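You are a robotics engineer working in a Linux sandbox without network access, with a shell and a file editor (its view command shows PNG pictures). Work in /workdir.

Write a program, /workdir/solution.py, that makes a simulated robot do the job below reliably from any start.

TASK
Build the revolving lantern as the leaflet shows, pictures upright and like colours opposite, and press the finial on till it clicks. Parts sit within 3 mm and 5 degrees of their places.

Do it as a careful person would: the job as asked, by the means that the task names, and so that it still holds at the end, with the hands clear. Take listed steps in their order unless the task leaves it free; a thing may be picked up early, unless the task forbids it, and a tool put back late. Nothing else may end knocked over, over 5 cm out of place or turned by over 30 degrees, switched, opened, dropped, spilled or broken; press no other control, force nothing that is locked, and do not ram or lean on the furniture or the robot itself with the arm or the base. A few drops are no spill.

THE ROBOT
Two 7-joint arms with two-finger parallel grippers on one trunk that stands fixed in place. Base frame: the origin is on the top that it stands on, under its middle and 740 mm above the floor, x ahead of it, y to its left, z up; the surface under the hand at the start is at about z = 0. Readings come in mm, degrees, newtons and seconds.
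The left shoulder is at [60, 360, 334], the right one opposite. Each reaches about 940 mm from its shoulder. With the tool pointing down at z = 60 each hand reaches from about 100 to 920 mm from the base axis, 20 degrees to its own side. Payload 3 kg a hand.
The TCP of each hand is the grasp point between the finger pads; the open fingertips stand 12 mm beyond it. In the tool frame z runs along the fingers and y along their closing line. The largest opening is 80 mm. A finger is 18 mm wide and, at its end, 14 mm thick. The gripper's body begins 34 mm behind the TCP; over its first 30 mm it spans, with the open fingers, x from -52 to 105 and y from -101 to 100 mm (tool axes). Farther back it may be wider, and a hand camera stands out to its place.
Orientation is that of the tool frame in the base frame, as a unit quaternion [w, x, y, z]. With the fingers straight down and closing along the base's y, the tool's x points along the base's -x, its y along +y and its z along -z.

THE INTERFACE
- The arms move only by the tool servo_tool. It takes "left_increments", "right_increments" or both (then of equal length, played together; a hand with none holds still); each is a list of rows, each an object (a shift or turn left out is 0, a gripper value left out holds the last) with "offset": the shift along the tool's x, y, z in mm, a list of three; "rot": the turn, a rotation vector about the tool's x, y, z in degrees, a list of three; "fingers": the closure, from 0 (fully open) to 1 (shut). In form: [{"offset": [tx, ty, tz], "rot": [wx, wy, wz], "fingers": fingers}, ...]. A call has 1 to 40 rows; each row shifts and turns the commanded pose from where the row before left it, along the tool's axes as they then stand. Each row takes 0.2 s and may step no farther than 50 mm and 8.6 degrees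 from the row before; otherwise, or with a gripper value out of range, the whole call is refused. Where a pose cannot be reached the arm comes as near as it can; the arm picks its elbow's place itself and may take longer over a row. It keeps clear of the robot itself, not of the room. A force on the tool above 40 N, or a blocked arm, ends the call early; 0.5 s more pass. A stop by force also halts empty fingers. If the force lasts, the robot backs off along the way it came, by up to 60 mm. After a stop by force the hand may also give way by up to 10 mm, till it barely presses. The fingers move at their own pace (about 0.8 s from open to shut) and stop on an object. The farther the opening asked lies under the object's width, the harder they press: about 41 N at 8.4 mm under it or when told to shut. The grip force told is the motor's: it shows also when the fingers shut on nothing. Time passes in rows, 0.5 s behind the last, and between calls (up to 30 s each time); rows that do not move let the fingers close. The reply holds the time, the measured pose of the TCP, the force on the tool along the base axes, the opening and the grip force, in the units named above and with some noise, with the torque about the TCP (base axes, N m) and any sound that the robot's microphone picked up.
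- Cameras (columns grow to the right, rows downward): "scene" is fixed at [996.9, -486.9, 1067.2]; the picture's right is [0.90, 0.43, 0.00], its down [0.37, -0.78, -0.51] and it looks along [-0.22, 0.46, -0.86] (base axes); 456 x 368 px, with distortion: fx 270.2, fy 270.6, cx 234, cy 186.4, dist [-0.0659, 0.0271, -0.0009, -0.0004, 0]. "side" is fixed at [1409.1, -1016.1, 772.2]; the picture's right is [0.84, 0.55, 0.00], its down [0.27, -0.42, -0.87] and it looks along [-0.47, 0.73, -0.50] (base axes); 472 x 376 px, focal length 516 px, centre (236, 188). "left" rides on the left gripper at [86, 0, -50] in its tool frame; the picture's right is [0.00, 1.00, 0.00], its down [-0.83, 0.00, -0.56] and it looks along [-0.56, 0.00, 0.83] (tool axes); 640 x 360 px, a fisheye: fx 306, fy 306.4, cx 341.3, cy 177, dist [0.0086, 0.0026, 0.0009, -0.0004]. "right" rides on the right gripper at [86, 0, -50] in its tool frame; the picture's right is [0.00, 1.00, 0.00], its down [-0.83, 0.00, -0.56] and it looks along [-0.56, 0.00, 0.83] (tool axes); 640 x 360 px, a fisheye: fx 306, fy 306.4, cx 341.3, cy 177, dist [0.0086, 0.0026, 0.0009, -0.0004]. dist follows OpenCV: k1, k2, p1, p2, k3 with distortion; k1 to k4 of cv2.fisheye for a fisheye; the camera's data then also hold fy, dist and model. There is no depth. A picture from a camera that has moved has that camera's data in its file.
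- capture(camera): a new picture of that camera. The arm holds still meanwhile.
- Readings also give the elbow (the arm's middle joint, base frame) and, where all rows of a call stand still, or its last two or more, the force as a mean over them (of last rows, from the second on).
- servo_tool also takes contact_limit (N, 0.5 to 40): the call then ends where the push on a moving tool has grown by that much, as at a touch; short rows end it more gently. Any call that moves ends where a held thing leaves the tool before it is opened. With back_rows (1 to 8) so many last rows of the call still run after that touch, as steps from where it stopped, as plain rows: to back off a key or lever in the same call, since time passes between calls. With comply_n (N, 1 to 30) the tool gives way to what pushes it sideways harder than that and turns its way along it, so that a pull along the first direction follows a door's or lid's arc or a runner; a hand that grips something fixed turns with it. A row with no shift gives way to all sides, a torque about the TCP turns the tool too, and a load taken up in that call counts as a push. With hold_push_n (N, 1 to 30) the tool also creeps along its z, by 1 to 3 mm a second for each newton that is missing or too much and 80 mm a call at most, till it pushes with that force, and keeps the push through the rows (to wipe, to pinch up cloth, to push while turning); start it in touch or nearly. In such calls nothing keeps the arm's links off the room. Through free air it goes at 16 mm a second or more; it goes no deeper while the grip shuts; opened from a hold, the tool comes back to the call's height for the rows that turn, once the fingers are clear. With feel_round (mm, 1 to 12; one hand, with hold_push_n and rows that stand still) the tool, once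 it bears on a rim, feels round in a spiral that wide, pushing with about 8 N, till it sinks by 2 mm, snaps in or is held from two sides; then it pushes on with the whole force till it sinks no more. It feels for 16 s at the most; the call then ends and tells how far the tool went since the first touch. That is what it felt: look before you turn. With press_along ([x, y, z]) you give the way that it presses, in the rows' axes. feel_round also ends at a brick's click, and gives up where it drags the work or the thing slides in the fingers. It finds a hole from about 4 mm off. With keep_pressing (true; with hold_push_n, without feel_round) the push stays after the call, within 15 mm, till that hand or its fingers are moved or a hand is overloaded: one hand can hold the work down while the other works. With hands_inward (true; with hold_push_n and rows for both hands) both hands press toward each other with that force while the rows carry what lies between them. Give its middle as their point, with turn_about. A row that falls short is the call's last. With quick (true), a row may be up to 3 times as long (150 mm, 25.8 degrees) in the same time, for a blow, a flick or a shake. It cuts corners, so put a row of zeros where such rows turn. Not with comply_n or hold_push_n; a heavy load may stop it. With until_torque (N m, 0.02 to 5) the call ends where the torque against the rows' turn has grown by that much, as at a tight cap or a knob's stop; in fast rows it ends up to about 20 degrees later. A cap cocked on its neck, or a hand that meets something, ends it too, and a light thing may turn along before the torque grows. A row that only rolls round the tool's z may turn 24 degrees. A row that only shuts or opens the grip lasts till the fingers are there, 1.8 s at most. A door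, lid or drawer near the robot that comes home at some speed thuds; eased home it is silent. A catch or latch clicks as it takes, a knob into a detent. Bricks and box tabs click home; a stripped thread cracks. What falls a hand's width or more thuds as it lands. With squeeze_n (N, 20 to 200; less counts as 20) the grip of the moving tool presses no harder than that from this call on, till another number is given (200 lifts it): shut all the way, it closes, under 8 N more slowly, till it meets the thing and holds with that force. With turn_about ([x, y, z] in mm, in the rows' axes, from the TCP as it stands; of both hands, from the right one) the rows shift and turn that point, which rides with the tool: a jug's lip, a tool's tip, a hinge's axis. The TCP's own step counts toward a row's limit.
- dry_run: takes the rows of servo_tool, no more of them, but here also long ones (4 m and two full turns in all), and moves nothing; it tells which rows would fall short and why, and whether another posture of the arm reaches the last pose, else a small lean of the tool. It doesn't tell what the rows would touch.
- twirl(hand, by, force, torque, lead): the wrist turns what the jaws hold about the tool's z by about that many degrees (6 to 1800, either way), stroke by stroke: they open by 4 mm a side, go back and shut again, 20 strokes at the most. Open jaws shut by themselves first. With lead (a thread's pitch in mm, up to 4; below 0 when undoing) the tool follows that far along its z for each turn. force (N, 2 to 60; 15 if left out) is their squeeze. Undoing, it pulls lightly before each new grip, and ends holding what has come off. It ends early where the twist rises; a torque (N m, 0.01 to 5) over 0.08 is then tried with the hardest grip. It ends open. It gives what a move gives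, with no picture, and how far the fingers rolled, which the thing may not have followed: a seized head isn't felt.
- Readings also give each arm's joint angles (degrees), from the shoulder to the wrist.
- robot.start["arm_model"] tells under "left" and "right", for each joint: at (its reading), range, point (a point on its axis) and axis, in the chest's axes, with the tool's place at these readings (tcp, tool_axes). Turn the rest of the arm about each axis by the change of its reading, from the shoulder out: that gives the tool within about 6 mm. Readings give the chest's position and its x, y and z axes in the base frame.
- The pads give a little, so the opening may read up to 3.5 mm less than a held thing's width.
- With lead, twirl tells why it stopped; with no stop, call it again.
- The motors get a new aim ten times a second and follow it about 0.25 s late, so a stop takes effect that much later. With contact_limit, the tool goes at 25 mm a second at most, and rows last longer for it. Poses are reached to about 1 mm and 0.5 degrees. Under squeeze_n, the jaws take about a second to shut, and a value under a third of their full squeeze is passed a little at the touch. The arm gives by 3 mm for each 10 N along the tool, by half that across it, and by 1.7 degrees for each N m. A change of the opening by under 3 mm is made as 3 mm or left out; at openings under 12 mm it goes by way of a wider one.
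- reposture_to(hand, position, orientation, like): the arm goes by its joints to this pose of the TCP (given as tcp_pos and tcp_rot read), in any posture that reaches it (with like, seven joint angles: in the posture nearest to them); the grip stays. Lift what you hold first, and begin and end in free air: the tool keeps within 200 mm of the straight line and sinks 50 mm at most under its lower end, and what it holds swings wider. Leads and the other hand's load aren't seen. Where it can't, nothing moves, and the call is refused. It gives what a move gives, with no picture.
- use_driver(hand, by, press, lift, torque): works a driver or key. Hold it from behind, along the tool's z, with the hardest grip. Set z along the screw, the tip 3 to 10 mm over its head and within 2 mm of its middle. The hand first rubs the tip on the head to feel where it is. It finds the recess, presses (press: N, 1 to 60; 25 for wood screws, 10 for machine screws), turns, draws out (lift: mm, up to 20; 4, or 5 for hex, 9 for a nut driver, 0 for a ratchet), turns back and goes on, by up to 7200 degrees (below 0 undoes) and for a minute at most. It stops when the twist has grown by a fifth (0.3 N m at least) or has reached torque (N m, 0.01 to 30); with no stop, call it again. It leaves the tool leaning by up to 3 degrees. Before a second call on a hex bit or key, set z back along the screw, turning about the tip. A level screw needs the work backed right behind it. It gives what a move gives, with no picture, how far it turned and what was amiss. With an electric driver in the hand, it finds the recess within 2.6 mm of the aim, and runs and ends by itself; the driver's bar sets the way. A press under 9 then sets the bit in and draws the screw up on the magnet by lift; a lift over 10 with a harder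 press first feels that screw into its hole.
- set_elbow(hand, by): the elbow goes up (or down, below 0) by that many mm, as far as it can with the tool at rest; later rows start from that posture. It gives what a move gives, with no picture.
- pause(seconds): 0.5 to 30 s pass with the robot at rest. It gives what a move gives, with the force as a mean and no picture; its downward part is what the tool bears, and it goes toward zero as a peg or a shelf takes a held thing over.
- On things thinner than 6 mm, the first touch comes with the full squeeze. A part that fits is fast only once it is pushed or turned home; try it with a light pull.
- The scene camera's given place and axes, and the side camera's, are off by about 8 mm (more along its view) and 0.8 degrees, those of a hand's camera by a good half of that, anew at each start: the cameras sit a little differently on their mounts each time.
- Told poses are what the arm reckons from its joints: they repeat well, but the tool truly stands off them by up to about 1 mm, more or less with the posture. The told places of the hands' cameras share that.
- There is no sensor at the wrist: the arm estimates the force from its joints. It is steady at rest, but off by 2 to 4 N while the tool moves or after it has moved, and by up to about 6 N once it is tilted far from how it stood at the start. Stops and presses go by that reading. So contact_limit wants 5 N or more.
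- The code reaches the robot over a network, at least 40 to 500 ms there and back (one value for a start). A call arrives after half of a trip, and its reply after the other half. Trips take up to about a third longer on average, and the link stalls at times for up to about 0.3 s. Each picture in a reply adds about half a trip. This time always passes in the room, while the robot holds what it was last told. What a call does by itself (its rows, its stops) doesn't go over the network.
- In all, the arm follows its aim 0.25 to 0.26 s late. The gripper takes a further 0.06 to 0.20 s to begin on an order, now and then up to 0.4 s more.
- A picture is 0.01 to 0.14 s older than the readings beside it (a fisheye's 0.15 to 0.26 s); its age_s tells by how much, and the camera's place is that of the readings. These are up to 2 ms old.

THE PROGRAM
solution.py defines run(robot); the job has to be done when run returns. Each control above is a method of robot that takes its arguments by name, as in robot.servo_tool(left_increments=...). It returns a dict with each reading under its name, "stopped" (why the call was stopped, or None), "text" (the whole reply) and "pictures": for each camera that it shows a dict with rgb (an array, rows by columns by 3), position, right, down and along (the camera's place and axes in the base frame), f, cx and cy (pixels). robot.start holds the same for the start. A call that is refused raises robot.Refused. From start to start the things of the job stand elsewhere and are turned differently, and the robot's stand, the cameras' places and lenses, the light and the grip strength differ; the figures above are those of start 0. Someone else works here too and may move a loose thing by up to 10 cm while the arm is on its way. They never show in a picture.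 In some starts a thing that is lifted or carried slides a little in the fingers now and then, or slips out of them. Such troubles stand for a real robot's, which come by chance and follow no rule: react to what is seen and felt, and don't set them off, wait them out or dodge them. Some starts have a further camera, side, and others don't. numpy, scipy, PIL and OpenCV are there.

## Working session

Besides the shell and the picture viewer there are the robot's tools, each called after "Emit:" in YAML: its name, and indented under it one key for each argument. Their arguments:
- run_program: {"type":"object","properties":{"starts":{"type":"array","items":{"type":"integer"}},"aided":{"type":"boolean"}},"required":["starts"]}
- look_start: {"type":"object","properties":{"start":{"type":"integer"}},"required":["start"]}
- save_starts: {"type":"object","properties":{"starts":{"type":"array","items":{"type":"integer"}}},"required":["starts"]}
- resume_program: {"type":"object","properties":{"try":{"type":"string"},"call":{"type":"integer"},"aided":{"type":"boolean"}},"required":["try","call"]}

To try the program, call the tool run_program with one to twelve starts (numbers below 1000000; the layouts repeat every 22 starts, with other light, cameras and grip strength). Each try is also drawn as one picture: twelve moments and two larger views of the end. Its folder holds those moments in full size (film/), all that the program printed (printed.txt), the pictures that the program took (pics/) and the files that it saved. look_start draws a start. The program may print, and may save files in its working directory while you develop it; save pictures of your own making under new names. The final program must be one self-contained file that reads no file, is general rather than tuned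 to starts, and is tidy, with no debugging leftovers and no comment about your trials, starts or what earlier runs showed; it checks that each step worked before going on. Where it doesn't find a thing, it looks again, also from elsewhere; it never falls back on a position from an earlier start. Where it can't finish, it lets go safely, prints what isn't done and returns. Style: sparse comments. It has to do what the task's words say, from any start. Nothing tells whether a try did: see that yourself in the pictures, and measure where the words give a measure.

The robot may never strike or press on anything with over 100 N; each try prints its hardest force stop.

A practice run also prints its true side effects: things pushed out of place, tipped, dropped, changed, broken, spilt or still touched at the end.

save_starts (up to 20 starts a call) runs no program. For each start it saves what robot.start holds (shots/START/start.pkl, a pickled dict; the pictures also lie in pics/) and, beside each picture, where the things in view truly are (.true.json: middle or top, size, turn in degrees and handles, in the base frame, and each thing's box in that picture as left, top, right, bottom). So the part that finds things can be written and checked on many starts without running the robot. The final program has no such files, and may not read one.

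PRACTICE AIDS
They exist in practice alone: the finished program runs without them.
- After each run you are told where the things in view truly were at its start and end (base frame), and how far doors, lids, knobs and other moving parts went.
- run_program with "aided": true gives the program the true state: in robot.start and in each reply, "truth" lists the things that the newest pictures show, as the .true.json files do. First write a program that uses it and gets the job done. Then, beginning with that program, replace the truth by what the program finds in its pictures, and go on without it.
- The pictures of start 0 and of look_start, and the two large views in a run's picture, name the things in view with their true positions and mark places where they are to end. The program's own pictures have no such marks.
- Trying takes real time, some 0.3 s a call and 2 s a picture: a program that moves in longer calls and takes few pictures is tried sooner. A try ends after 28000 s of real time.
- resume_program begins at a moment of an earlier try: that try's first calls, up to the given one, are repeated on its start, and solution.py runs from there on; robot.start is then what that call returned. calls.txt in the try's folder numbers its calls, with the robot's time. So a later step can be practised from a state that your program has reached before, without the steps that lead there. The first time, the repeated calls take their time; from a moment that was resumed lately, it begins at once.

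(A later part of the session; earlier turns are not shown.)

View /workdir/runs/080_start138/film.png

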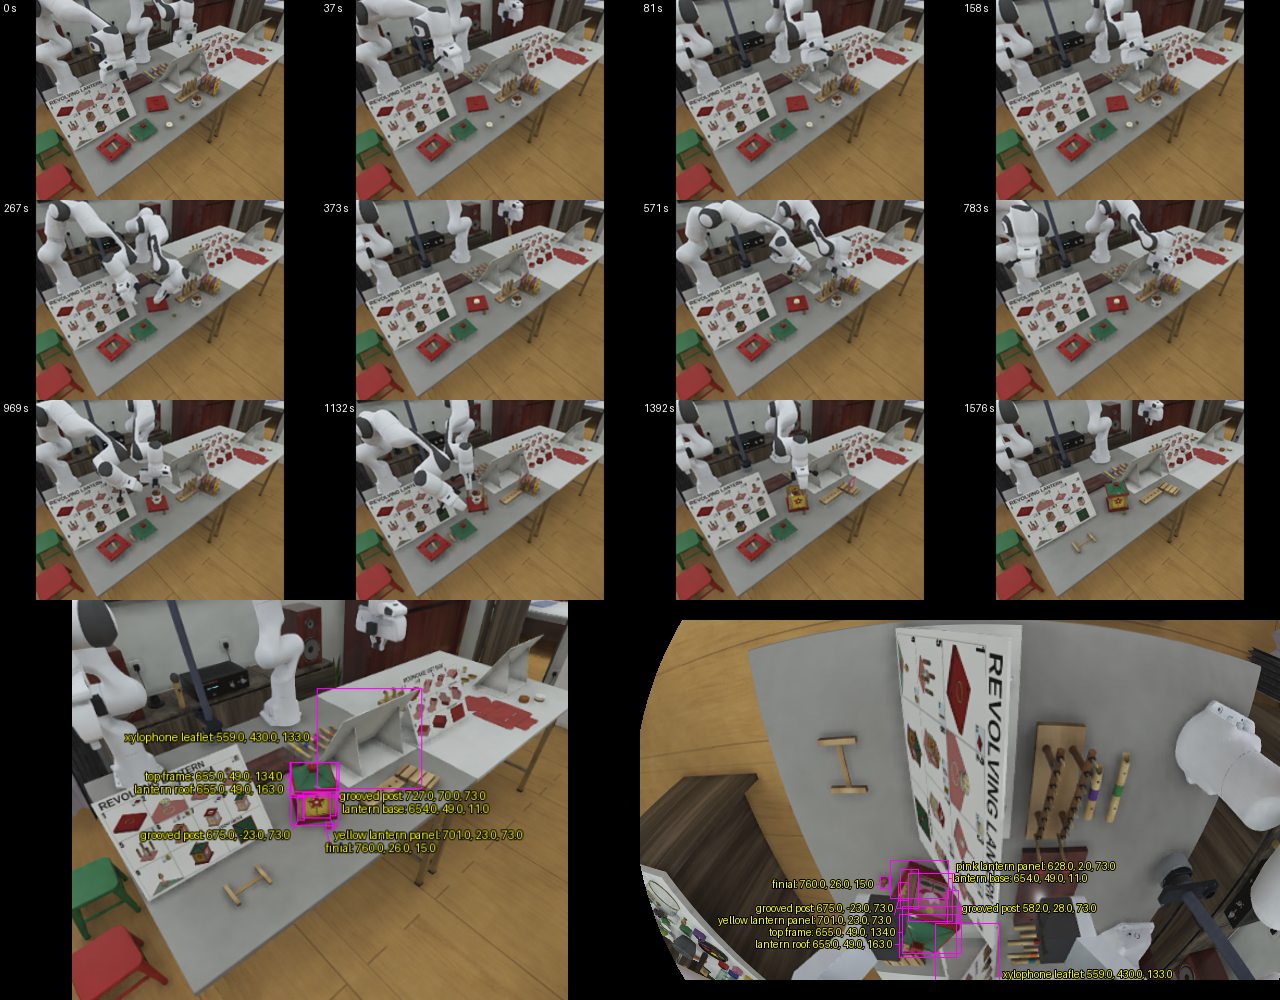

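```bash
cd /workdir; grep -v "  fit " runs/080_start138/log.txt | cut -c1-200 | sed -n '290,480p' | grep -vE "view|pause|ROUTE|repos"; grep -nE "FINIAL|RAKE|SALV" runs/080_start138/log.txt | cut -c1-200
```

```text
   SHORT post#3 10.244028128540265 [ 0.91 -0.24]
  [228 411.8] servo l  p[728.2 357.3 130.6] F[ 0.6 -0.7 -1.4] M[-0.11  0.18  0.1 ] g16.0  
  [229 413.2] servo l {'contact_limit': 7} p[729.1 356.9 129.7] F[ 0.8 -1.  -0.1] M[-0.13  0.1   0.02] g16.0 stopped in row 4 (left hand): the force on the tool changed by as much as w 
  [230 414.2] servo l  p[728.9 357.3 129.7] F[ 0.5 -1.8  3.8] M[-0.15  0.16  0.01] g16.0  
   SHORT post#3 10.191024396927745 [-0.57 -0.19]
  [234 419.1] servo l  p[728.8 359.1 130.3] F[ 0.1 -1.  -1.1] M[-0.11  0.06  0.02] g16.0  
  [235 420.6] servo l {'contact_limit': 7} p[729.5 358.7 129.6] F[ 0.6 -1.  -0.1] M[-0.09  0.14 -0.05] g16.0 stopped in row 4 (left hand): the force on the tool changed by as much as w 
  [236 421.6] servo l  p[729.6 358.7 129.6] F[ 0.4 -1.1  1.8] M[-0.11  0.19 -0.04] g16.0  
   SHORT post#3 10.334847329482045 [0.43 0.83]
  [240 426.6] servo l  p[729.3 356.7 130.4] F[ 0.6  0.  -1.3] M[-0.15  0.04 -0.13] g16.0  
  [241 428.1] servo l {'contact_limit': 7} p[729.5 356.4 129.5] F[ 1.  -0.4  0.3] M[-0.14  0.1  -0.17] g16.0 stopped in row 3 (left hand): the force on the tool changed by as much as w 
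  [242 429.1] servo l  p[729.8 356.2 129.4] F[ 1.2 -0.7  3.5] M[-0.27  0.09 -0.12] g16.0  
   SHORT post#3 10.204183900277911 [ 0.5  -1.69]
  [246 433.8] servo l  p[729.5 360.1 130.3] F[ 0.9 -0.6 -1.2] M[-0.05  0.1  -0.25] g16.0  
  [247 435.3] servo l {'contact_limit': 7} p[730.2 359.6 129.7] F[ 0.3 -0.2 -1. ] M[-0.11  0.13 -0.01] g16.0 stopped in row 4 (left hand): the force on the tool changed by as much as w 
  [248 436.4] servo l  p[730.5 359.8 129.7] F[-0.5 -0.5  2.8] M[-0.13  0.22  0.  ] g16.0  
   SHORT post#3 10.411531018622483 [1.49 1.25]
  [252 441.2] servo l  p[727.1 357.4 130.6] F[ 1.  -1.1 -1.4] M[0.   0.16 0.06] g16.0  
  [253 442.6] servo l {'contact_limit': 7} p[727.5 357.3 129.6] F[ 0.2 -1.1  0.4] M[-0.02  0.08  0.09] g16.0 stopped in row 3 (left hand): the force on the tool changed by as much as w 
  [254 443.6] servo l  p[727.3 356.9 129.5] F[-0.6 -0.5  5.2] M[0.09 0.27 0.08] g16.0  
   SHORT post#3 10.147327470272486 [-1.28 -1.67]
  [258 448.1] servo l  p[726.7 360.5 130.6] F[ 0.8 -0.4  0. ] M[-0.08  0.1  -0.06] g16.0  
  [259 449.5] servo l {'contact_limit': 7} p[726.9 360.3 129.8] F[ 0.9 -0.3  0.3] M[-0.06  0.19  0.11] g16.0 stopped in row 4 (left hand): the force on the tool changed by as much as w 
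  [260 450.4] servo l  p[727.2 360.3 129.8] F[-0.5 -0.7  4.1] M[-0.06  0.35  0.11] g16.0  
   SHORT post#3 8.150220764442153 [-0.78  1.69]
  [264 455.8] servo l {'contact_limit': 12} p[727.3 360.3 129.8] F[ 1.6 -0.3  1.7] M[0.05 0.26 0.07] g16.0 stopped in row 6 (left hand): the force on the tool changed by as much as w 
   PUSHED post#3 8.390605628674919 [-0.68  1.53]
  [268 460.5] servo l  p[728.9 356.9 131.4] F[ 0.2 -0.8 -0.2] M[0.01 0.24 0.07] g16.0  
  [269 462.1] servo l {'contact_limit': 7} p[729.1 357.2 129.5] F[ 0.1 -1.3  1.7] M[0.16 0.31 0.02] g16.0 stopped in row 4 (left hand): the force on the tool changed by as much as w 
  [270 463.0] servo l  p[729.3 357.1 129.5] F[-0.4 -1.4  5.6] M[0.15 0.38 0.02] g16.0  
   SHORT post#3 8.332227615768929 [ 1.24 -1.42]
  [274 468.3] servo l {'contact_limit': 12} p[729.1 357.  129.5] F[ 0.5 -1.4  1.6] M[ 0.04  0.32 -0.01] g16.0 stopped in row 5 (left hand): the force on the tool changed by as much as w 
   PUSHED post#3 8.381769750202764 [ 0.96 -1.53]
  [278 473.0] servo l  p[730.3 358.4 131.9] F[ 1.  -1.4  0.3] M[-0.05  0.18  0.  ] g16.0  
  [279 474.6] servo l {'contact_limit': 7} p[730.3 358.9 129.6] F[ 1.1 -0.6  1.3] M[-0.04  0.26  0.11] g16.0 stopped in row 4 (left hand): the force on the tool changed by as much as w 
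  [280 475.5] servo l  p[730.5 358.8 129.6] F[ 0.1 -1.1  5. ] M[-0.06  0.38  0.11] g16.0  
   SHORT post#3 8.721783659854026 [ 2.27 -0.02]
  [284 480.0] servo l  p[725.8 358.4 130.5] F[ 1.9  0.1 -0.9] M[-0.21  0.32  0.06] g16.0  
  [285 481.5] servo l {'contact_limit': 7} p[726.4 358.  129.6] F[1.3 0.  0.2] M[-0.31  0.26  0.06] g16.0 stopped in row 3 (left hand): the force on the tool changed by as much as w 
  [286 482.5] servo l  p[726.1 358.7 129.5] F[ 1.  -0.5  3.5] M[-0.25  0.35  0.09] g16.0  
   SHORT post#3 8.886920739448271 [-1.39 -0.3 ]
  [290 486.6] servo l  p[727.1 361.5 130.7] F[ 0.9 -0.5 -0.4] M[-0.22  0.27  0.05] g16.0  
  [291 488.1] servo l {'contact_limit': 7} p[727.2 361.2 129.4] F[0.6 0.1 0.4] M[-0.25  0.18  0.1 ] g16.0 stopped in row 4 (left hand): the force on the tool changed by as much as w 
  [292 489.0] servo l  p[727.4 361.3 129.4] F[0.2 0.2 2.3] M[-0.31  0.19  0.05] g16.0  
   SHORT post#3 8.829023911043166 [-0.05  2.18]
  [296 493.3] servo l  p[726.9 357.2 130.6] F[0.8 1.5 0.4] M[-0.27  0.24 -0.01] g16.0  
  [297 494.7] servo l {'contact_limit': 7} p[727.3 356.7 129.2] F[1.1 0.1 0.5] M[-0.07  0.19 -0.02] g16.0 stopped in row 4 (left hand): the force on the tool changed by as much as w 
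  [298 495.7] servo l  p[727.6 356.7 129.2] F[ 0.2 -0.2  4. ] M[-0.05  0.27 -0.01] g16.0  
   SHORT post#3 8.609721688673162 [-0.07 -2.68]
TROUBLE the post does not go into its place
  [302 500.9] servo l  p[727.4 356.3 177.5] F[ 0.4 -1.5  0.6] M[-0.14  0.09  0.04] g16.0  
NOTE witness 0.24 [-159.75 -276.69  116.29]
  [309 513.6] servo l  p[727.6 359.4 141.3] F[-0.7 -0.5  0.3] M[-0.07  0.01  0.12] g16.0  
  [313 518.0] servo l  p[728.1 359.2 135.5] F[-0.8 -1.4  1.4] M[ 0.01 -0.07  0.19] g16.0  
  [314 519.7] servo l {'contact_limit': 7} p[728.3 358.5 129.2] F[ 0.4 -1.   2.4] M[0.02 0.17 0.16] g16.0 stopped in row 4 (left hand): the force on the tool changed by as much as w 
  [315 520.6] servo l  p[728.4 358.6 129.2] F[-0.2 -1.   4.6] M[0.02 0.22 0.16] g16.0  
   SHORT post#3 8.020382374062294 [ 0.19 -0.56]
  [319 525.4] servo l {'contact_limit': 12} p[728.7 358.8 129.2] F[ 0.1 -1.8  3.6] M[0.1  0.34 0.22] g16.0 stopped in row 5 (left hand): the force on the tool changed by as much as w 
   PUSHED post#3 8.23590844682856 [ 0.52 -0.49]
  [323 529.7] servo l  p[727.7 359.8 131.8] F[ 1.4 -2.1  2. ] M[0.   0.29 0.17] g16.0  
  [324 531.2] servo l {'contact_limit': 7} p[728.  359.6 129.4] F[ 1.4 -1.6  2.7] M[-0.06  0.16  0.2 ] g16.0 stopped in row 4 (left hand): the force on the tool changed by as much as w 
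  [325 532.2] servo l  p[728.1 359.6 129.4] F[ 1.5 -1.8  4.5] M[-0.08  0.15  0.2 ] g16.0  
   SHORT post#3 8.370052590193865 [-0.32  0.06]
  [329 536.6] servo l  p[729.  358.9 130.6] F[ 1.4 -1.5  1.6] M[-0.09  0.3   0.26] g16.0  
  [330 538.1] servo l {'contact_limit': 7} p[729.8 360.3 129.5] F[ 1.7 -1.8  2.1] M[0.   0.29 0.22] g16.0 stopped in row 4 (left hand): the force on the tool changed by as much as w 
  [331 539.1] servo l  p[729.4 359.4 129.6] F[ 0.8 -1.6  5.6] M[-0.01  0.31  0.2 ] g16.0  
   SHORT post#3 8.606257474035672 [ 1.19 -0.19]
  [335 543.6] servo l  p[727.  359.1 130.3] F[ 0.9 -1.6  0.8] M[0.   0.2  0.14] g16.0  
  [336 545.1] servo l {'contact_limit': 7} p[727.  359.9 129.4] F[ 0.9 -0.6  1.7] M[-0.01  0.15  0.14] g16.0 stopped in row 3 (left hand): the force on the tool changed by as much as w 
  [337 546.0] servo l  p[727.2 359.9 129.4] F[-0.2 -1.   5.5] M[-0.03  0.26  0.14] g16.0  
NOTE slid [ 0.1 -0.5  3.7]
   SHORT post#3 12.132476255066976 [-0.96  0.35]
  [341 550.0] servo l  p[727.9 360.4 129.5] F[ 0.7 -0.9  1.4] M[-0.07  0.09  0.13] g16.0  
  [342 551.3] servo l {'contact_limit': 7} p[728.3 360.5 129.4] F[ 0.8 -0.5  2.3] M[-0.02  0.18  0.23] g16.0 stopped in row 3 (left hand): the force on the tool changed by as much as w 
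  [343 552.3] servo l  p[728.2 360.8 129.4] F[ 0.5 -1.4  5.9] M[-0.08  0.17  0.24] g16.0  
   SHORT post#3 12.044466458665227 [0.01 1.05]
  [347 557.0] servo l  p[727.6 358.5 129.1] F[ 0.9 -0.7  2.1] M[0.12 0.3  0.28] g16.0  
  [348 558.4] servo l {'contact_limit': 7} p[728.1 358.5 129.1] F[ 1.7 -0.7  2.3] M[0.03 0.31 0.31] g16.0 stopped in row 3 (left hand): the force on the tool changed by as much as w 
  [349 559.4] servo l  p[728.4 359.1 129.4] F[1.9 0.3 5.1] M[0.19 0.23 0.29] g16.0  
   SHORT post#3 12.128024646267491 [ 0.59 -1.09]
  [353 564.2] servo l  p[728.5 361.5 129.5] F[ 2.4 -1.3  1.7] M[-0.1   0.37  0.17] g16.0  
  [354 565.6] servo l {'contact_limit': 7} p[729.1 361.4 129.3] F[ 2.5 -0.8  1.7] M[-0.03  0.32  0.16] g16.0 stopped in row 3 (left hand): the force on the tool changed by as much as w 
  [355 566.6] servo l  p[729.4 361.4 129.3] F[ 1.3 -1.   5.5] M[-0.02  0.48  0.16] g16.0  
   SHORT post#3 12.082047840104721 [0.72 0.5 ]
  [359 571.1] servo l  p[726.3 358.5 129.3] F[ 2.3 -0.5  0.7] M[-0.22  0.26  0.1 ] g16.0  
  [360 572.5] servo l {'contact_limit': 7} p[726.6 358.6 129.3] F[ 0.4 -0.6  1.4] M[-0.16  0.24  0.02] g16.0 stopped in row 3 (left hand): the force on the tool changed by as much as w 
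  [361 573.4] servo l  p[726.7 358.7 129.3] F[ 0.2 -0.8  3.2] M[-0.14  0.23  0.02] g16.0  
   SHORT post#3 12.000043609817382 [-1.72 -2.43]
  [365 577.6] servo l  p[726.6 363.  129.2] F[ 0.1 -1.2  1.4] M[-0.07  0.1   0.06] g16.0  
  [366 579.0] servo l {'contact_limit': 7} p[726.7 362.6 129.2] F[-0.2 -1.1  1.6] M[0.02 0.08 0.01] g16.0 stopped in row 3 (left hand): the force on the tool changed by as much as w 
  [367 579.9] servo l  p[726.8 362.8 129.2] F[-1.4 -1.5  5.1] M[-0.02  0.1   0.03] g16.0  
   SHORT post#3 11.572801525645929 [-0.95 -0.35]
  [371 584.5] servo l  p[728.5 361.3 130. ] F[-0.9 -0.7  0.8] M[-0.07  0.04 -0.01] g16.0  
  [372 585.8] servo l {'contact_limit': 7} p[729.3 362.2 129.2] F[-0.9 -0.8  1.2] M[-0.04 -0.02  0.06] g16.0 stopped in row 3 (left hand): the force on the tool changed by as much as w 
  [373 586.7] servo l  p[729.4 362.2 129.2] F[-1.5 -1.   3.7] M[-0.02  0.07  0.05] g16.0  
   SHORT post#3 11.484922405889918 [ 1.47 -0.97]
  [377 591.1] servo l  p[730.  363.1 129.9] F[-1.2 -0.2  0.2] M[-0.07 -0.14  0.07] g16.0  
  [378 592.4] servo l {'contact_limit': 7} p[730.1 362.4 129.4] F[-1.  -0.1  1.9] M[-0.14 -0.09  0.08] g16.0 stopped in row 3 (left hand): the force on the tool changed by as much as w 
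  [379 593.4] servo l  p[730.2 362.5 129.4] F[-1.1 -0.3  3.6] M[-0.14 -0.1   0.08] g16.0  
   SHORT post#3 11.508752631008633 [ 2.27 -0.62]
  [383 598.0] servo l  p[725.4 363.3 130.3] F[-0.3  0.3  0.2] M[-0.2   0.   -0.04] g16.0  
  [384 599.4] servo l {'contact_limit': 7} p[726.2 363.3 129.1] F[-0.6  0.3  1.1] M[-0.21 -0.07  0.08] g16.0 stopped in row 3 (left hand): the force on the tool changed by as much as w 
  [385 600.4] servo l  p[725.8 363.8 129.1] F[-1.3 -0.2  4.8] M[-0.19  0.11  0.06] g16.0  
77:FINIAL 0.73 0.0
207:FINIAL 0.63 0.0
496:FINIAL 0.91 0.0
625:RAKE finial 0.25912941971864 ('left', 'post#3') 7
1821:FINIAL 0.93 0.0
1925:RAKE finial 0 None None
1926:FINIAL 0.0 0.0
2063:RAKE finial 0 None None
2064:FINIAL 0.0 0.0
2158:RAKE finial 0 None None
2159:FINIAL 0.0 0.0
2596:RAKE finial 0 None None
2597:FINIAL 0.0 0.0
3060:RAKE finial 0 None None
3061:FINIAL 0.0 0.0
3159:RAKE finial 0 None None
3160:FINIAL 0.0 0.0
3258:SALVAGE finial 0 None
3259:RAKE finial 0 None None
```

```bash
cd /workdir; cat src/g_scene.py src/c_parts.py src/n_run.py
```

```text
# ---------------------------------------------------------------- the scene

LYING_FINIAL = pose(pitch=109) @ pose(*-middle_of('finial'))
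FINIAL_REST = pose(z=10.4) @ LYING_FINIAL
ON_TABLE, ANYHOW = [6, 6, 0, 0, 0, 6], [4, 4, 4, 6, 6, 6]
# How far a part that rests somewhere may be off its assumed pose (shifts, then turns).
PLAY = {'frame': [6, 6, 3, 5, 5, 6], 'light': [6, 6, 0, 0, 0, 0], 'drum': [6, 6, 0, 0, 0, 0],
        'finial': [6, 6, 0, 0, 15, 20], 'post': [.3, .3, 0, 1, 1, 1], 'spindle': [.3, .3, 0, 1, 1, 0],
        'panel': [1.5, .8, 0, 2, 0, .7], 'leaflet': [10, 20, 0, 0, 0, 2]}
# Where a measurement from close by starts: what holds parts may have turned, and panels lean in their slots.
STARTS = {'panel': [pose(y=y, roll=lean) for y, lean in grid((0, -4, 4), (0, -2.5, 2.5, -5, 5))],
          'finial': [pose(x, y, 0, *turn) @ LYING_FINIAL for x, y in [(0, 0), *circle(5, 4)]
                     for turn in [(0, -109), *grid(range(0, 360, 45), (0, -17))]],
          **dict.fromkeys(('panel stand', 'post stand', 'base'),
                          [pose(y=y, yaw=turn) for y, turn in ((0, 0), (0, -6), (0, 6), (-4, 0), (4, 0))])}
LOOSE = ('base', 'frame', 'roof', 'post stand', 'panel stand', 'drum', 'light', 'finial')
SEATS = {'post stand': {'spindle': pose(-80, 0, 6), **{f'post#{i}': pose(x, 0, 7) for i, x in enumerate(POST_SLOTS)}},
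         'panel stand': {f'panel#{i}': pose(0, y, 8) for i, y in enumerate(PANEL_SLOTS)}}
TABLE = box(1500, 1500, -50, 0)
FOUND, FALLEN = .25, .15
# Spots (x, z) in the right half of each picture that are dark only when it is upright.
PICTURES = {'pink': [(15, 20), (20, 20), (25, 20), (17, 41), (21, 44), (25, 46)],
            'yellow': [(3, 74), (2.5, 78), (7, 69), (21, 69), (2, 50)]}


class Scene:
    """The poses of all known things by name, what each stands in or is built on, and which are at a slant."""

    def __init__(self):
        self.poses, self.carriers, self.fallen, self.yellow = {}, {}, set(), set()

    def copy(self):
        scene = Scene()
        scene.poses, scene.carriers = dict(self.poses), dict(self.carriers)
        return scene

    def riders(self, name):
        return [rider for rider, carrier in self.carriers.items() if carrier == name]

    def solids(self, but=()):
        return [s for name, T in self.poses.items() if name not in but for s in solids_of(name, T)]

    def move(self, name, T):
        if name not in self.poses:
            for rider, seat in SEATS.get(name, {}).items():
                self.poses[rider], self.carriers[rider] = seat, name
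        change = T @ inv(self.poses.get(name, np.eye(4)))
        self.poses.update({rider: change @ self.poses[rider] for rider in self.riders(name)})
        self.poses[name] = T

    def straighten(self):
        """Parts lean loosely in their stands; for planning they count as upright."""
        for stand, seats in SEATS.items():
            self.poses.update({name: self.poses[stand] @ seats[name] for name in self.riders(stand)})

    def measure(self, name, views, start=None, reaches=(8, 4, 2)):
        kind, T = kind_of(name), self.poses[name] if start is None else start
        pivot, play = footing(kind, T) if kind == 'finial' else T, PLAY.get(kind, ON_TABLE)
        if name in self.fallen:
            # One picture hardly tells height from distance.
            pivot, play = footing(kind, T), ANYHOW if len(views) > 1 else [4, 4, .7, 1.5, 1.5, 6]
        views = [v for v in views if np.linalg.norm(v.project(T[:3, 3]) - v.centre) < 400]
        if not views:
            return T, 0.
        return fit(views, (STRAY if name in self.fallen else LOOKS)[kind], T, play, self.solids([name]), pivot, reaches)

    def pinpoint(self, name, views, start):
        offsets = STARTS.get(kind_of(name), [np.eye(4)])
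        start = footing(name, start) if name == 'finial' else start
        return max((self.measure(name, views, start @ offset) for offset in offsets), key=lambda f: f[1])

    def find_leaflets(self, views):
        found = [self.measure('leaflet', views, T @ pose(yaw=facing), (12, 6, 3))
                 for _, T in Maps(views, [], (440, 720)).find('leaflet', 8) for facing in (0, 180)]
        kept = []
        for T, share in sorted(found, key=lambda f: -f[1]):
            if share > .55 and all(abs(T[1, 3] - other[1, 3]) > 420 for other in kept):
                kept.append(T)
        self.poses.update({f'leaflet#{i}': T for i, T in enumerate(kept)})
        return len(kept)

    def find(self, kind, views, maps):
        """Puts a loose part where it fits best, apart from the other things; tells whether it was found."""
        best, others = (0., None), self.solids([kind] + self.riders(kind))
        for score, T in maps.find(kind, 6 if kind == 'finial' else 2):
            if score < .4 or clearances(others, np.r_[T[:2, 3], 9, 9][None])[0] < -3:
                continue
            starts = {'frame': [T @ pose(z=12), T], 'finial': [T @ FINIAL_REST, T @ pose(8, yaw=180) @ FINIAL_REST]}
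            for start in starts.get(kind, [T]):
                trial = self.copy()
                trial.move(kind, start)
                found, share = trial.measure(kind, views)
                best = max(best, (share * score, found), key=lambda b: b[0])
        if best[0] > FOUND:
            self.note(kind, best[1])
        return best[0] > FOUND

    def find_fallen(self, name, views, maps):
        """Puts a part where it fits best at any slant and height; tells whether it was found."""
        kind, others, best = kind_of(name), self.solids([name]), (FALLEN, None)
        perched = [found for floor in (20, 136) if kind in ('drum', 'roof', 'frame') for found in maps.find(kind, 1, floor)]
        for score, T in maps.find_fallen(kind, TINTS[kind]) + perched:
            T, share = fit(views, STRAY[kind], T, ANYHOW, others, footing(kind, T))
            self.dbg = sorted(getattr(self, 'dbg', []) + [(round(score * share, 2), round(share, 2), *apply(T, middle_of(kind)).round().astype(int).tolist())])[-4:]  #DEV
            if score * share > best[0] and clearances(others + [TABLE], cover(solids_of(kind, T))).min() > -6:
                best = score * share, T
        if best[1] is None:
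            return False
        T = best[1]
        if kind in ('post', 'frame') and T[2, 2] < 0:
            T = upended(kind, T)
        # It is turned about its axis, as far as it looks the same, till its y is level and its x points down.
        turn = np.degrees(np.arctan2(-T[2, 1], -T[2, 0]))
        if kind in ('light', 'spindle', 'finial') or kind == 'post' and T[2, 2] < .9:
            T = T @ pose(yaw=turn)
        self.note(name, T, slanted=kind != 'finial')
        return True

    def find_panel(self, name, views, maps):
        """The same for a panel; its picture tells which edge is the top."""
        tint, others, middle = 'yellow' if name in self.yellow else 'pink', self.solids([name]), middle_of('panel')
        known = [apply(T, middle) for other, T in self.poses.items()
                 if kind_of(other) == 'panel' and other != name and (other in self.yellow) == (name in self.yellow)]
        guesses = [*maps.find_panels(tint), *(T for _, T in maps.find_fallen('panel', tint, 6))]
        found = [fit(views, LOOKS['panel'], T, ANYHOW, others, footing('panel', T)) for T in guesses]
        found = [(share, T) for T, share in found if share > .5 and apply(T, middle)[2] > -4
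                 and all(np.linalg.norm(apply(T, middle) - other) > 18 for other in known)]
        if not found:
            return False
        T = max(found, key=lambda f: f[0])[1]

        def darkness(T):
            total = 0
            for v in views:
                towards = unit(v.eye - apply(T, middle)) @ T[:3, 1]
                face = moved(T, 2 * np.sign(towards) * T[:3, 1])
                marks = apply(face, [(s * x, 0, z) for x, z in PICTURES[tint] for s in (-1, 1)])
                ground = np.median(v.colours(apply(face, grid(range(-36, 37, 12), [0], range(10, 100, 11))))[:, 1])
                total += towards**2 * ramp(v.colours(marks)[:, 1] / ground, .8, .4)[v.sees(marks, others)].sum()
            return total

        log('   PICTURE', round(darkness(T), 2), round(darkness(upended('panel', T)), 2), max(f[0] for f in found))  #DEV
        self.note(name, max(T, upended('panel', T), key=darkness), slanted=True)
        return True

    def note(self, name, T, carrier=None, slanted=False):
        self.move(name, T)
        self.carriers.pop(name, None)
        self.fallen.discard(name)
        if carrier:
            self.carriers[name] = carrier
        if slanted:
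            self.fallen.add(name)

    def yellowness(self, panel, views):
        points, solids = apply(self.poses[panel], grid(range(-36, 37, 6), (-2, 2), range(30, 101, 5))), self.solids()
        rgb = np.vstack([v.colours(points)[v.sees(points, solids, 1)] for v in views])
        return np.median(np.log((rgb[:, 1] + .02) / (rgb[:, 2] + .02)))


# ---------------------------------------------------------------- parts

def box(hx, hy, z0, z1, x=0., y=0., paint=None):
    return Solid('box', pose(x, y, (z0 + z1) / 2), np.array([hx, hy, (z1 - z0) / 2]), paint)


def rod(r, z0, z1, paint=None):
    return box(r, r, z0, z1, paint=paint)._replace(form='rod')


def ball(r, z, paint=None):
    return box(r, r, z - r, z + r, paint=paint)._replace(form='ball')


def slope(x0, z0, x1, z1, half_width, paint=None):
    T = pose((x0 + x1) / 2, 0, (z0 + z1) / 2, pitch=np.degrees(np.arctan2(x1 - x0, z1 - z0)))
    return Solid('box', T, np.array([2, half_width, np.hypot(x1 - x0, z1 - z0) / 2]), paint)


CORNERS = ((53, 53), (-53, 53), (-53, -53), (53, -53))
POST_SLOTS = (-40, 0, 40, 80)
PANEL_SLOTS = (-55.5, -18.5, 18.5, 55.5)

# A part has its origin in the middle of its lowest face; the outlines of painted solids are looked for.
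SHAPES = {
    'base': [box(70, 70, 0, 18, paint='lacquer'), rod(24.5, 18, 21.8, 'lacquer'), rod(24.5, 21.8, 22, 'gold')]
    + [box(4.5, 4.5, 18, 18.05, x, y, 'dark') for x, y in CORNERS],
    'light': [rod(20, 0, 16.5), rod(20, 16.5, 18, 'ivory'), rod(3.3, 18, 18.05, 'dark')],
    'spindle': [rod(3, 0, 81, 'wood'), rod(7, 12, 27, 'wood')],
    'drum': [rod(34, 0, 54), rod(33, 54, 54.1, 'fan'), rod(7, 54, 72, 'red')],
    'post': [box(4, 4, 5, 127, paint='wood'), box(3, 3, 1, 131, paint='vague'), box(2, 2, 0, 132, paint='wood'),
             box(7.8, 7.8, 11, 121, paint='wood')],
    'panel': [box(48, 2, 0, 109, paint='print'), box(48, 2, 108.9, 109.05, paint='red')],
    'frame': [box(70, 16.85, 0, 12, 0, s, 'lacquer') for s in (-53.15, 53.15)]
    + [box(16.85, 70, 0, 12, s, 0, 'lacquer') for s in (-53.15, 53.15)]
    + [box(4.8, 4.8, 12, 12.05, x, y, 'dark') for x, y in CORNERS],
    'roof': [box(35, 35, 0, 10), box(63, 63, 10, 12.8, paint='green'), box(50, 50, 12, 19, paint='vague'),
             box(31, 31, 19, 29, paint='vague'), box(15, 15, 29, 37, paint='vague'),
             box(13, 13, 35.5, 53, paint='maroon'), rod(2.9, 53, 59, 'gold'), rod(2.9, 59, 61, 'vague')],
    'finial': [ball(9.9, 9.95, 'wood'), ball(6.6, 21.3, 'wood'), ball(3, 26, 'wood'), rod(9.3, 0, 3.4, 'wood'),
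               rod(10.2, 2.4, 10, 'wood')],
    'post stand': [box(100, 30, 0, 18, paint='wood')],
    'panel stand': [box(45, 75, 0, 26, paint='wood')],
    'unknown': [box(260, 1200, 0, 270, 700)],
    'leaflet': [slope(95, 1, -55, 264, 210, 'paper'), box(96, 210, 0, 4, paint='paper')]
    + [box(80 - .357 * z, 3, z, z + 52, -14 - .214 * z, y) for z in range(0, 209, 52) for y in (-126, 126)],
}
# Flat marks that are looked for as well.
MARKS = {'panel': [mark for y in (-2, 2) for s in (-1, 1) for mark in (
             box(0, 0, 5.2, 103.8, 40.7 * s, y, 'line'), box(40.7, 0, *[54.5 + 49.3 * s] * 2, 0, y, 'line'))],
         'roof': [mark for a in (-13, 13) for b in (-6.1, 0, 6.1) for mark in (
             box(.05, 1.2, 39.1, 49.1, a, b, 'slit'), box(1.2, .05, 39.1, 49.1, b, a, 'slit'))],
         'finial': [rod(3.2, -.05, 0, 'black')]}
LOOKS = {kind: shape + MARKS.get(kind, []) for kind, shape in SHAPES.items()}
# A wooden part that has fallen may lie on wood.
STRAY = {kind: [s._replace(paint='timber') if s.paint == 'wood' else s for s in shape] for kind, shape in LOOKS.items()}


def kind_of(name):
    return name.split('#')[0]


def middle_of(kind):
    return UP * SHAPES[kind][0].pose[2, 3]


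def footing(kind, T):
    """The level frame in the middle of a part that is pitched over."""
    return pose(*apply(T, middle_of(kind)), np.degrees(np.arctan2(-T[0, 1], T[1, 1])))


def upended(kind, T):
    return T @ pose(*2 * middle_of(kind), roll=180)


def placed(T, solids):
    return [s._replace(pose=T @ s.pose) for s in solids]


def solids_of(name, T):
    return placed(T, SHAPES[kind_of(name)])


def run(robot):
    builder = Builder(robot)
    try:
        builder.begin()
        builder.build()
        print('The lantern is built.')
    except Failed as failure:
        left = [kind for kind in HANDLING if builder.waiting(kind) or not builder.parts(kind)]
        print(f'Not finished, since {failure}. Not built in: {", ".join(left)}.')
    finally:
        builder.withdraw()
```

```bash
cd /workdir; sed -n '690,1930p' runs/080_start138/log.txt | grep -v "  fit " | grep -vE "view|pause|ROUTE|repos|servo" | cut -c1-160 | awk '!/SHORT/ || (++n%6==0)'; sed -n '640,720p' runs/080_start138/log.txt | cut -c1-330 | grep fit | head -30
```

```text
NOTE slid [ 0.1 -6.7 -0.2]
   SHORT post#3 10.204183900277911 [ 0.5  -1.69]
   PUSHED post#3 8.390605628674919 [-0.68  1.53]
   PUSHED post#3 8.381769750202764 [ 0.96 -1.53]
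   SHORT post#3 8.886920739448271 [-1.39 -0.3 ]
TROUBLE the post does not go into its place
NOTE witness 0.24 [-159.75 -276.69  116.29]
   PUSHED post#3 8.23590844682856 [ 0.52 -0.49]
NOTE slid [ 0.1 -0.5  3.7]
   SHORT post#3 12.132476255066976 [-0.96  0.35]
   SHORT post#3 11.484922405889918 [ 1.47 -0.97]
TROUBLE the post does not go into its place
NOTE witness 0.15 [-159.75 -276.69  116.29]
   SHORT post#3 10.755167129403759 [0.04 0.17]
   SHORT post#3 10.723894791686249 [-1.14 -1.81]
   SHORT post#3 10.624019034705313 [ 0.36 -3.02]
TROUBLE the post does not go into its place
NOTE witness 0.14 [-225.92 -225.92  116.29]
NOTE slid [-0.1  6.5  0.2]
   CHECK 0.51 [-0.17 -0.07 -0.05] 0.04152223683264528
FINIAL 0.93 0.0
   carry option right [ 30. -10.] 0.2790528369008438 0.5894966840479919 0.23057465694592677 [757.57 -20.91] -75.00000000000003
   carry option left [ 15. -10.] 0.8976229698225013 0.8486410018709142 0.39048813182556025 [822.43 140.91] 105.00000000000001
TROUBLE the finial has been shifted
RAKE finial 0 None None
FINIAL 0.0 0.0
PLANS [('spindle', 'l', 0, 0.84)]
JOB spindle left 0 0.84 tilt -15
  fit 411 finial v[32, 33, 34] share 0.40 d[ 5.93 -0.64 -0.   -0.   17.05 -9.88] at [761.1   33.97  16.24] yaw 82.3 lean 126.0
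  fit 412 finial v[32, 33, 34] share 0.45 d[ 3.95  0.39 -0.    0.    0.73 13.28] at [762.    18.82  13.76] yaw -77.0 lean 109.7
  fit 413 lantern v[35, 36] share 0.81 d[-0.05 -0.04 -0.14  0.02 -0.   -0.  ] at [729.44 277.92  -0.14] yaw 90.2 lean 0.0
  fit 414 lantern v[35, 36] share 0.81 d[-0.06 -0.04 -0.15  0.02 -0.   -0.  ] at [729.45 277.91  -0.15] yaw 90.2 lean 0.0
  fit 415 lantern v[36] share 0.65 d[-0.1  -0.84  0.18 -0.    0.01 -0.02] at [730.28 277.82   0.04] yaw 90.2 lean 0.0
  fit 416 post v[35, 36] share 0.64 d[0.4  0.32 0.03 0.02 0.26 0.  ] at [729.18 359.56  67.28] yaw 90.7 lean 0.7
  fit 417 post v[35, 36] share 0.32 d[-0.1   0.29 -3.02 -0.02 -2.66  0.01] at [729.29 353.04  46.44] yaw 90.7 lean 2.3
  fit 418 post v[35, 36] share 0.32 d[ 0.1   0.31 -2.44 -0.02 -2.67  0.01] at [729.31 353.25  49.82] yaw 90.7 lean 2.3
  fit 419 post v[35, 36] share 0.39 d[ 0.63  0.36 -0.66 -0.02 -2.54  0.01] at [729.34 353.78  51.96] yaw 90.7 lean 2.1
  fit 420 post v[35, 36] share 0.50 d[-0.06  0.35 -3.21 -0.02 -2.8   0.01] at [729.32 353.4   58.61] yaw 90.7 lean 2.4
  fit 421 post v[35, 36] share 0.52 d[ 0.4   0.35 -1.31 -0.01 -2.74  0.01] at [729.31 353.68  60.65] yaw 90.7 lean 2.3
  fit 422 post v[35, 36] share 0.68 d[-0.11  0.34 -3.41 -0.01 -2.93  0.01] at [729.29 353.53  66.82] yaw 90.7 lean 2.5
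  fit 423 post v[35, 36] share 0.66 d[ 0.67  0.33  0.11 -0.02 -2.73  0.01] at [729.28 353.96  67.19] yaw 90.7 lean 2.3
  fit 424 post v[35, 36] share 0.65 d[ 0.96  0.36  1.11 -0.   -3.03  0.01] at [729.28 353.61  70.17] yaw 90.7 lean 2.6
  fit 425 post v[35, 36] share 0.61 d[ 1.43  0.33  3.22 -0.   -3.07  0.01] at [729.25 353.67  72.01] yaw 90.7 lean 2.7
  fit 426 post v[35, 36] share 0.57 d[ 0.63  0.34 -0.22 -0.01 -3.29  0.01] at [729.28 353.6   79.55] yaw 90.7 lean 2.9
  fit 427 lantern v[37, 38] share 0.81 d[-0.06 -0.22 -0.07  0.01  0.01 -0.03] at [729.66 277.85  -0.21] yaw 90.2 lean 0.0
  fit 428 lantern v[37, 38] share 0.81 d[-0.16 -0.22 -0.23  0.01  0.03 -0.03] at [729.67 277.75  -0.37] yaw 90.2 lean 0.0
  fit 429 lantern v[38] share 0.65 d[-0.04 -0.75  0.24 -0.    0.01 -0.01] at [730.41 277.81   0.03] yaw 90.2 lean 0.0
  fit 430 post v[37, 38] share 0.64 d[ 0.19  0.03  0.18  0.01  0.1  -0.  ] at [729.66 358.14  26.94] yaw 90.1 lean 0.4
  fit 431 post v[37, 38] share 0.50 d[-1.57  0.34 -1.18 -0.02 -2.47  0.01] at [730.02 350.73   4.8 ] yaw 90.1 lean 2.3
  fit 432 post v[37, 38] share 0.45 d[-1.02  0.28 -0.43 -0.02 -2.72  0.01] at [729.94 350.67   7.94] yaw 90.1 lean 2.6
  fit 433 post v[37, 38] share 0.45 d[-0.4   0.17 -1.25 -0.01 -3.24  0.01] at [729.83 350.5   12.62] yaw 90.1 lean 3.1
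  fit 434 post v[37, 38] share 0.39 d[-0.78  0.23 -1.17 -0.01 -3.09  0.01] at [729.88 350.67  16.62] yaw 90.1 lean 2.9
  fit 435 post v[37, 38] share 0.58 d[-0.34  0.13 -1.23 -0.01 -3.34  0.  ] at [729.77 350.8   20.58] yaw 90.1 lean 3.2
  fit 436 post v[37, 38] share 0.80 d[-0.91  0.12 -3.36 -0.01 -3.48  0.  ] at [729.77 350.76  26.8 ] yaw 90.1 lean 3.3
  fit 437 post v[37, 38] share 0.82 d[-0.27  0.13  0.37 -0.01 -3.25  0.  ] at [729.77 351.08  27.  ] yaw 90.1 lean 3.1
  fit 438 post v[37, 38] share 0.79 d[ 0.43  0.12  4.02 -0.01 -3.03  0.  ] at [729.76 351.41  27.27] yaw 90.1 lean 2.9
  fit 439 post v[37, 38] share 0.65 d[ 0.16  0.09  1.62 -0.01 -3.37  0.  ] at [729.73 351.41  33.68] yaw 90.1 lean 3.2
  fit 440 post v[37, 38] share 0.63 d[-0.32  0.09 -0.17 -0.01 -3.34  0.  ] at [729.73 351.7   39.52] yaw 90.1 lean 3.2
```

```bash
cd /workdir; ls runs/080_start138/pics | sed -n '30,60p'; ls dev; cat dev/hooks.py | head -80
```

```text
068_left.png
071_left.json
071_left.png
083_left.json
083_left.png
091_left.json
091_left.png
1003_right.json
1003_right.png
1004_left.json
1004_left.png
1008_right.json
1008_right.png
1009_left.json
1009_left.png
100_left.json
100_left.png
1016_right.json
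1016_right.png
1029_right.json
1029_right.png
1030_left.json
1030_left.png
1034_right.json
1034_right.png
1035_left.json
1035_left.png
1039_right.json
1039_right.png
1040_left.json
1040_left.png
build.py
cp.py
cpb.py
data.py
det.py
det2.py
det3.py
det4.py
dims.py
draw.py
drops_a.pkl
drops_all.pkl
drops_b.pkl
e1.py
e10.py
e11.py
e12.py
e13.py
e14.py
e15.py
e16.py
e2.py
e3.py
e4.py
e5.py
e6.py
e7.py
e8.py
e9.py
est.py
ev.sh
ev2.sh
exp.py
feas.py
feas2.py
feas3.py
feas4.py
feas5.py
fv.py
hooks.py
kin.py
lg.sh
lib0.py
load.py
m1.py
m2.py
m3.py
m4.py
m5.py
m6.py
m7.py
meas.py
mem.py
mk.sh
mock.py
montage.py
p1.py
p2.py
p3.py
panels_all.pkl
par.sh
plan1.py
res.py
show.py
src_060
src_062
src_070
src_074
src_080
st.py
sub.py
t1.py
t10.py
t11.py
t12.py
t13.py
t14.py
t15.py
t16.py
t17.py
t18.py
t2.py
t3.py
t4.py
t40.py
t41.py
t42.py
t43.py
t44.py
t45.py
t46.py
t5.py
t50.py
t51.py
t52.py
t53.py
t54.py
t55.py
t56.py
t57.py
t6.py
t60.py
t61.py
t62.py
t63.py
t64.py
t65.py
t66.py
t67.py
t68.py
t69.py
t7.py
t70.py
t71.py
t72.py
t73.py
t74.py
t75.py
t76.py
t8.py
t80.py
t81.py
t82.py
t83.py
t9.py
t90.py
t91.py
t92.py
t93.py
t94.py
t95.py
t96.py
tab.py
tab2.py
top.py
vis.py
world0.py
x1.py
x10.py
x11.py
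x12.py
x13.py
x14.py
x15.py
x16.py
x17.py
x18.py
x19.py
x2.py
x20.py
x3.py
x4.py
x5.py
x6.py
x7.py
x8.py
x9.py
x9a.py
x9b.py


import pickle, time, traceback, base64, zlib
np.set_printoptions(precision=2, suppress=True, linewidth=200)
VIEWS, FITS, NCALL, LAST = [], [], [0], [0]
def log(*a): print(*a, file=open('log.txt', 'a'))
def v6(T): return np.r_[T[:3, 3], rotvec(T[:3, :3])]
_call = Body.call
KNOWN = set()
def call(self, control, **kw):
    r = _call(self, control, **kw); NCALL[0] += 1; LAST[0] = NCALL[0]
    h = kw.get('hand') or ('left' if 'left_increments' in kw else 'right' if 'right_increments' in kw else getattr(self, 'lasthand', 'right'))
    self.lasthand = h
    o = {k: v for k, v in kw.items() if k not in ('hand', 'position', 'orientation', 'like', 'left_increments', 'right_increments', 'seconds')}
    extra = {k: v for k, v in self.state.items() if not k.startswith(('left_', 'right_', 'chest')) and 'joints allow' not in k and not k.startswith('stopped') and k not in ('time_s', 'text', 'stopped', 'pictures', 'truth', 'stops so far')}
    log(f"  [{NCALL[0]} {self.state['time_s']}] {control[:5]} {h[0]} {o or ''} p{self.tool(h)[:3,3]} F{self.force(h)} M{np.array(self.state[h+'_moment'])} g{self.gap(h)} {(r or '')[:75]} {('EXTRA ' + str(extra)) if extra else ''}")
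    if 'like' in kw and np.abs(np.array(kw['like']) - self.state[h + '_joint angles']).max() > 6: log('NOTE posture', (np.array(kw['like']) - self.state[h + '_joint angles']).round())
    print(NCALL[0], self.state['text'], file=open('text.txt', 'a'))
    return r
Body.call = call
_look = Body.look
def look(self, hand, *a, **k):
    v = _look(self, hand, *a, **k); NCALL[0] += 1; v.index = len(VIEWS); VIEWS.append(v)
    for i in range(12, len(VIEWS) - 8):
        if not isinstance(VIEWS[i], dict): VIEWS[i] = slim(VIEWS[i])
    log(f'  view {v.index} {hand}'); return v
Body.look = look
_fit = fit
def fit(views, shape, T, spread, others, pivot=None, *a, **k):
    kind = ([n for n, s in [*SHAPES.items(), *LOOKS.items()] if s is shape] + ['lantern'])[0]
    X, share = _fit(views, shape, T, spread, others, pivot, *a, **k)
    if len(views) < 10 and all(hasattr(v, 'index') for v in views) and (kind != 'leaflet'):
        P = T if pivot is None else pivot
        FITS.append(zlib.compress(pickle.dumps(([v.index for v in views], kind, T, X, share, [tuple(s) for s in others], spread, pivot, [tuple(s) for s in shape])), 1))
        log(f'  fit {len(FITS)-1} {kind} v{[v.index for v in views]} share {share:.2f} d{v6(inv(P) @ X @ inv(T) @ P)} at {X[:3,3]} yaw {yaw_of(X):.1f} lean {lean_of(X):.1f}')
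    return X, share
def checkpoint(self, tag):
    d = {k: v for k, v in self.__dict__.items() if k not in ('robot', 'state', 'arms', 'scene')}
    d['loads'] = {h: l and tuple(l) for h, l in self.loads.items()}; d['clutter'] = [tuple(c) for c in self.clutter]
    pickle.dump((d, self.scene.__dict__, LAST[0]), open(f'cp_{tag}.pkl', 'wb')); log(f'== {tag} call {LAST[0]} t {self.state["time_s"]}')
def restore(self, blob):
    d, sc, NCALL[0] = pickle.loads(zlib.decompress(base64.b64decode(blob)))
    self.__dict__.update(d); self.scene.__dict__.update(sc); self.loads = {h: l and Load(*l) for h, l in d['loads'].items()}
    self.clutter = [Solid(*c) for c in self.clutter]
    if 'yellow' in d: self.scene.yellow = d['yellow']
def slim(v):
    d = dict({k: x for k, x in v.__dict__.items() if k not in ('maps', 'image', 'fingers')}, fingers=[tuple(s) for s in v.fingers], grey=np.median((v.rgb / (v.image + 1e-6)).reshape(-1, 3)[::7], 0))
    d['rgb'] = cv2.imencode('.png', d['rgb'])[1].tobytes(); return d
def dump():
    vs = [v if isinstance(v, dict) else slim(v) for v in VIEWS]
    import resource; log('RSS', resource.getrusage(0).ru_maxrss // 1000, 'cpu', round(time.process_time()))
    fs = FITS
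    pickle.dump((vs, fs), open('fits.pkl', 'wb'))
```

```bash
cd /workdir; for r in runs/0[3-9]*; do n=$(grep -c "slipped out" $r/log.txt 2>/dev/null); if [ "${n:-0}" -gt 0 ]; then echo "$r $(grep -o 'the [a-z]* slipped out' $r/log.txt | awk '{print $2}' | tr '\n' ',') surv=$(grep -c '== survey' $r/log.txt) | $(tail -1 $r/printed.txt | cut -c1-110)"; fi; done
```

```text
runs/047_start55 finial, surv=1 | Not finished, since the finial is not where it was. Not built in: finial.
runs/048_start59 finial, surv=1 | Not finished, since the spindle is nowhere to be seen. Not built in: spindle, drum, post, panel, frame, roof, 
runs/048_start67 panel, surv=1 | Not finished, since the panel is nowhere to be seen. Not built in: panel, frame, roof, finial.
runs/048_start77 post, surv=1 | Not finished, since the post is nowhere to be seen. Not built in: post, panel, frame, roof, finial.
runs/059_start86 roof, surv=1 | The lantern is built.
runs/060_start117 light, surv=1 | Not finished, since the drum is nowhere to be seen. Not built in: drum, post, panel, frame, roof, finial.
runs/062_start122 roof, surv=1 | The lantern is built.
runs/063_start131 panel, surv=1 | Not finished, since the panel is nowhere to be seen. Not built in: panel, frame, roof, finial.
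runs/063_start134 panel, surv=1 | Not finished, since the panel is out of reach. Not built in: panel, frame, roof, finial.
runs/063_start135 post,finial, surv=1 | The lantern is built.
runs/063_start136 panel, surv=1 | Not finished, since the panel is nowhere to be seen. Not built in: panel, frame, roof, finial.
runs/063_start137 post, surv=1 | The lantern is built.
runs/073_start131 panel, surv=0 | Not finished, since the panel could not be reached. Not built in: panel, frame, roof, finial.
runs/074_start0 post, surv=1 | Not finished, since the post is nowhere to be seen. Not built in: post, panel, frame, roof, finial.
runs/074_start1 post,post, surv=1 | Not finished, since the post is nowhere to be seen. Not built in: post, panel, frame, roof, finial.
runs/074_start10 panel, surv=1 | Not finished, since the panel#1 is hemmed in. Not built in: panel, frame, roof, finial.
runs/074_start5 finial,post,post,post, surv=1 | Not finished, since the post#1 is hemmed in. Not built in: post, panel, frame, roof, finial.
runs/074_start6 finial,finial,panel, surv=1 | Not finished, since the panel lies where it cannot be taken. Not built in: panel, frame, roof, finial.
runs/077_start138 light, surv=1 | Not finished, since the light is nowhere to be seen. Not built in: light, spindle, drum, post, panel, frame, r
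runs/080_start138 finial, surv=1 | Not finished, since the finial lies where it cannot be taken. Not built in: finial.
runs/080_start141 post, surv=1 | The lantern is built.
```

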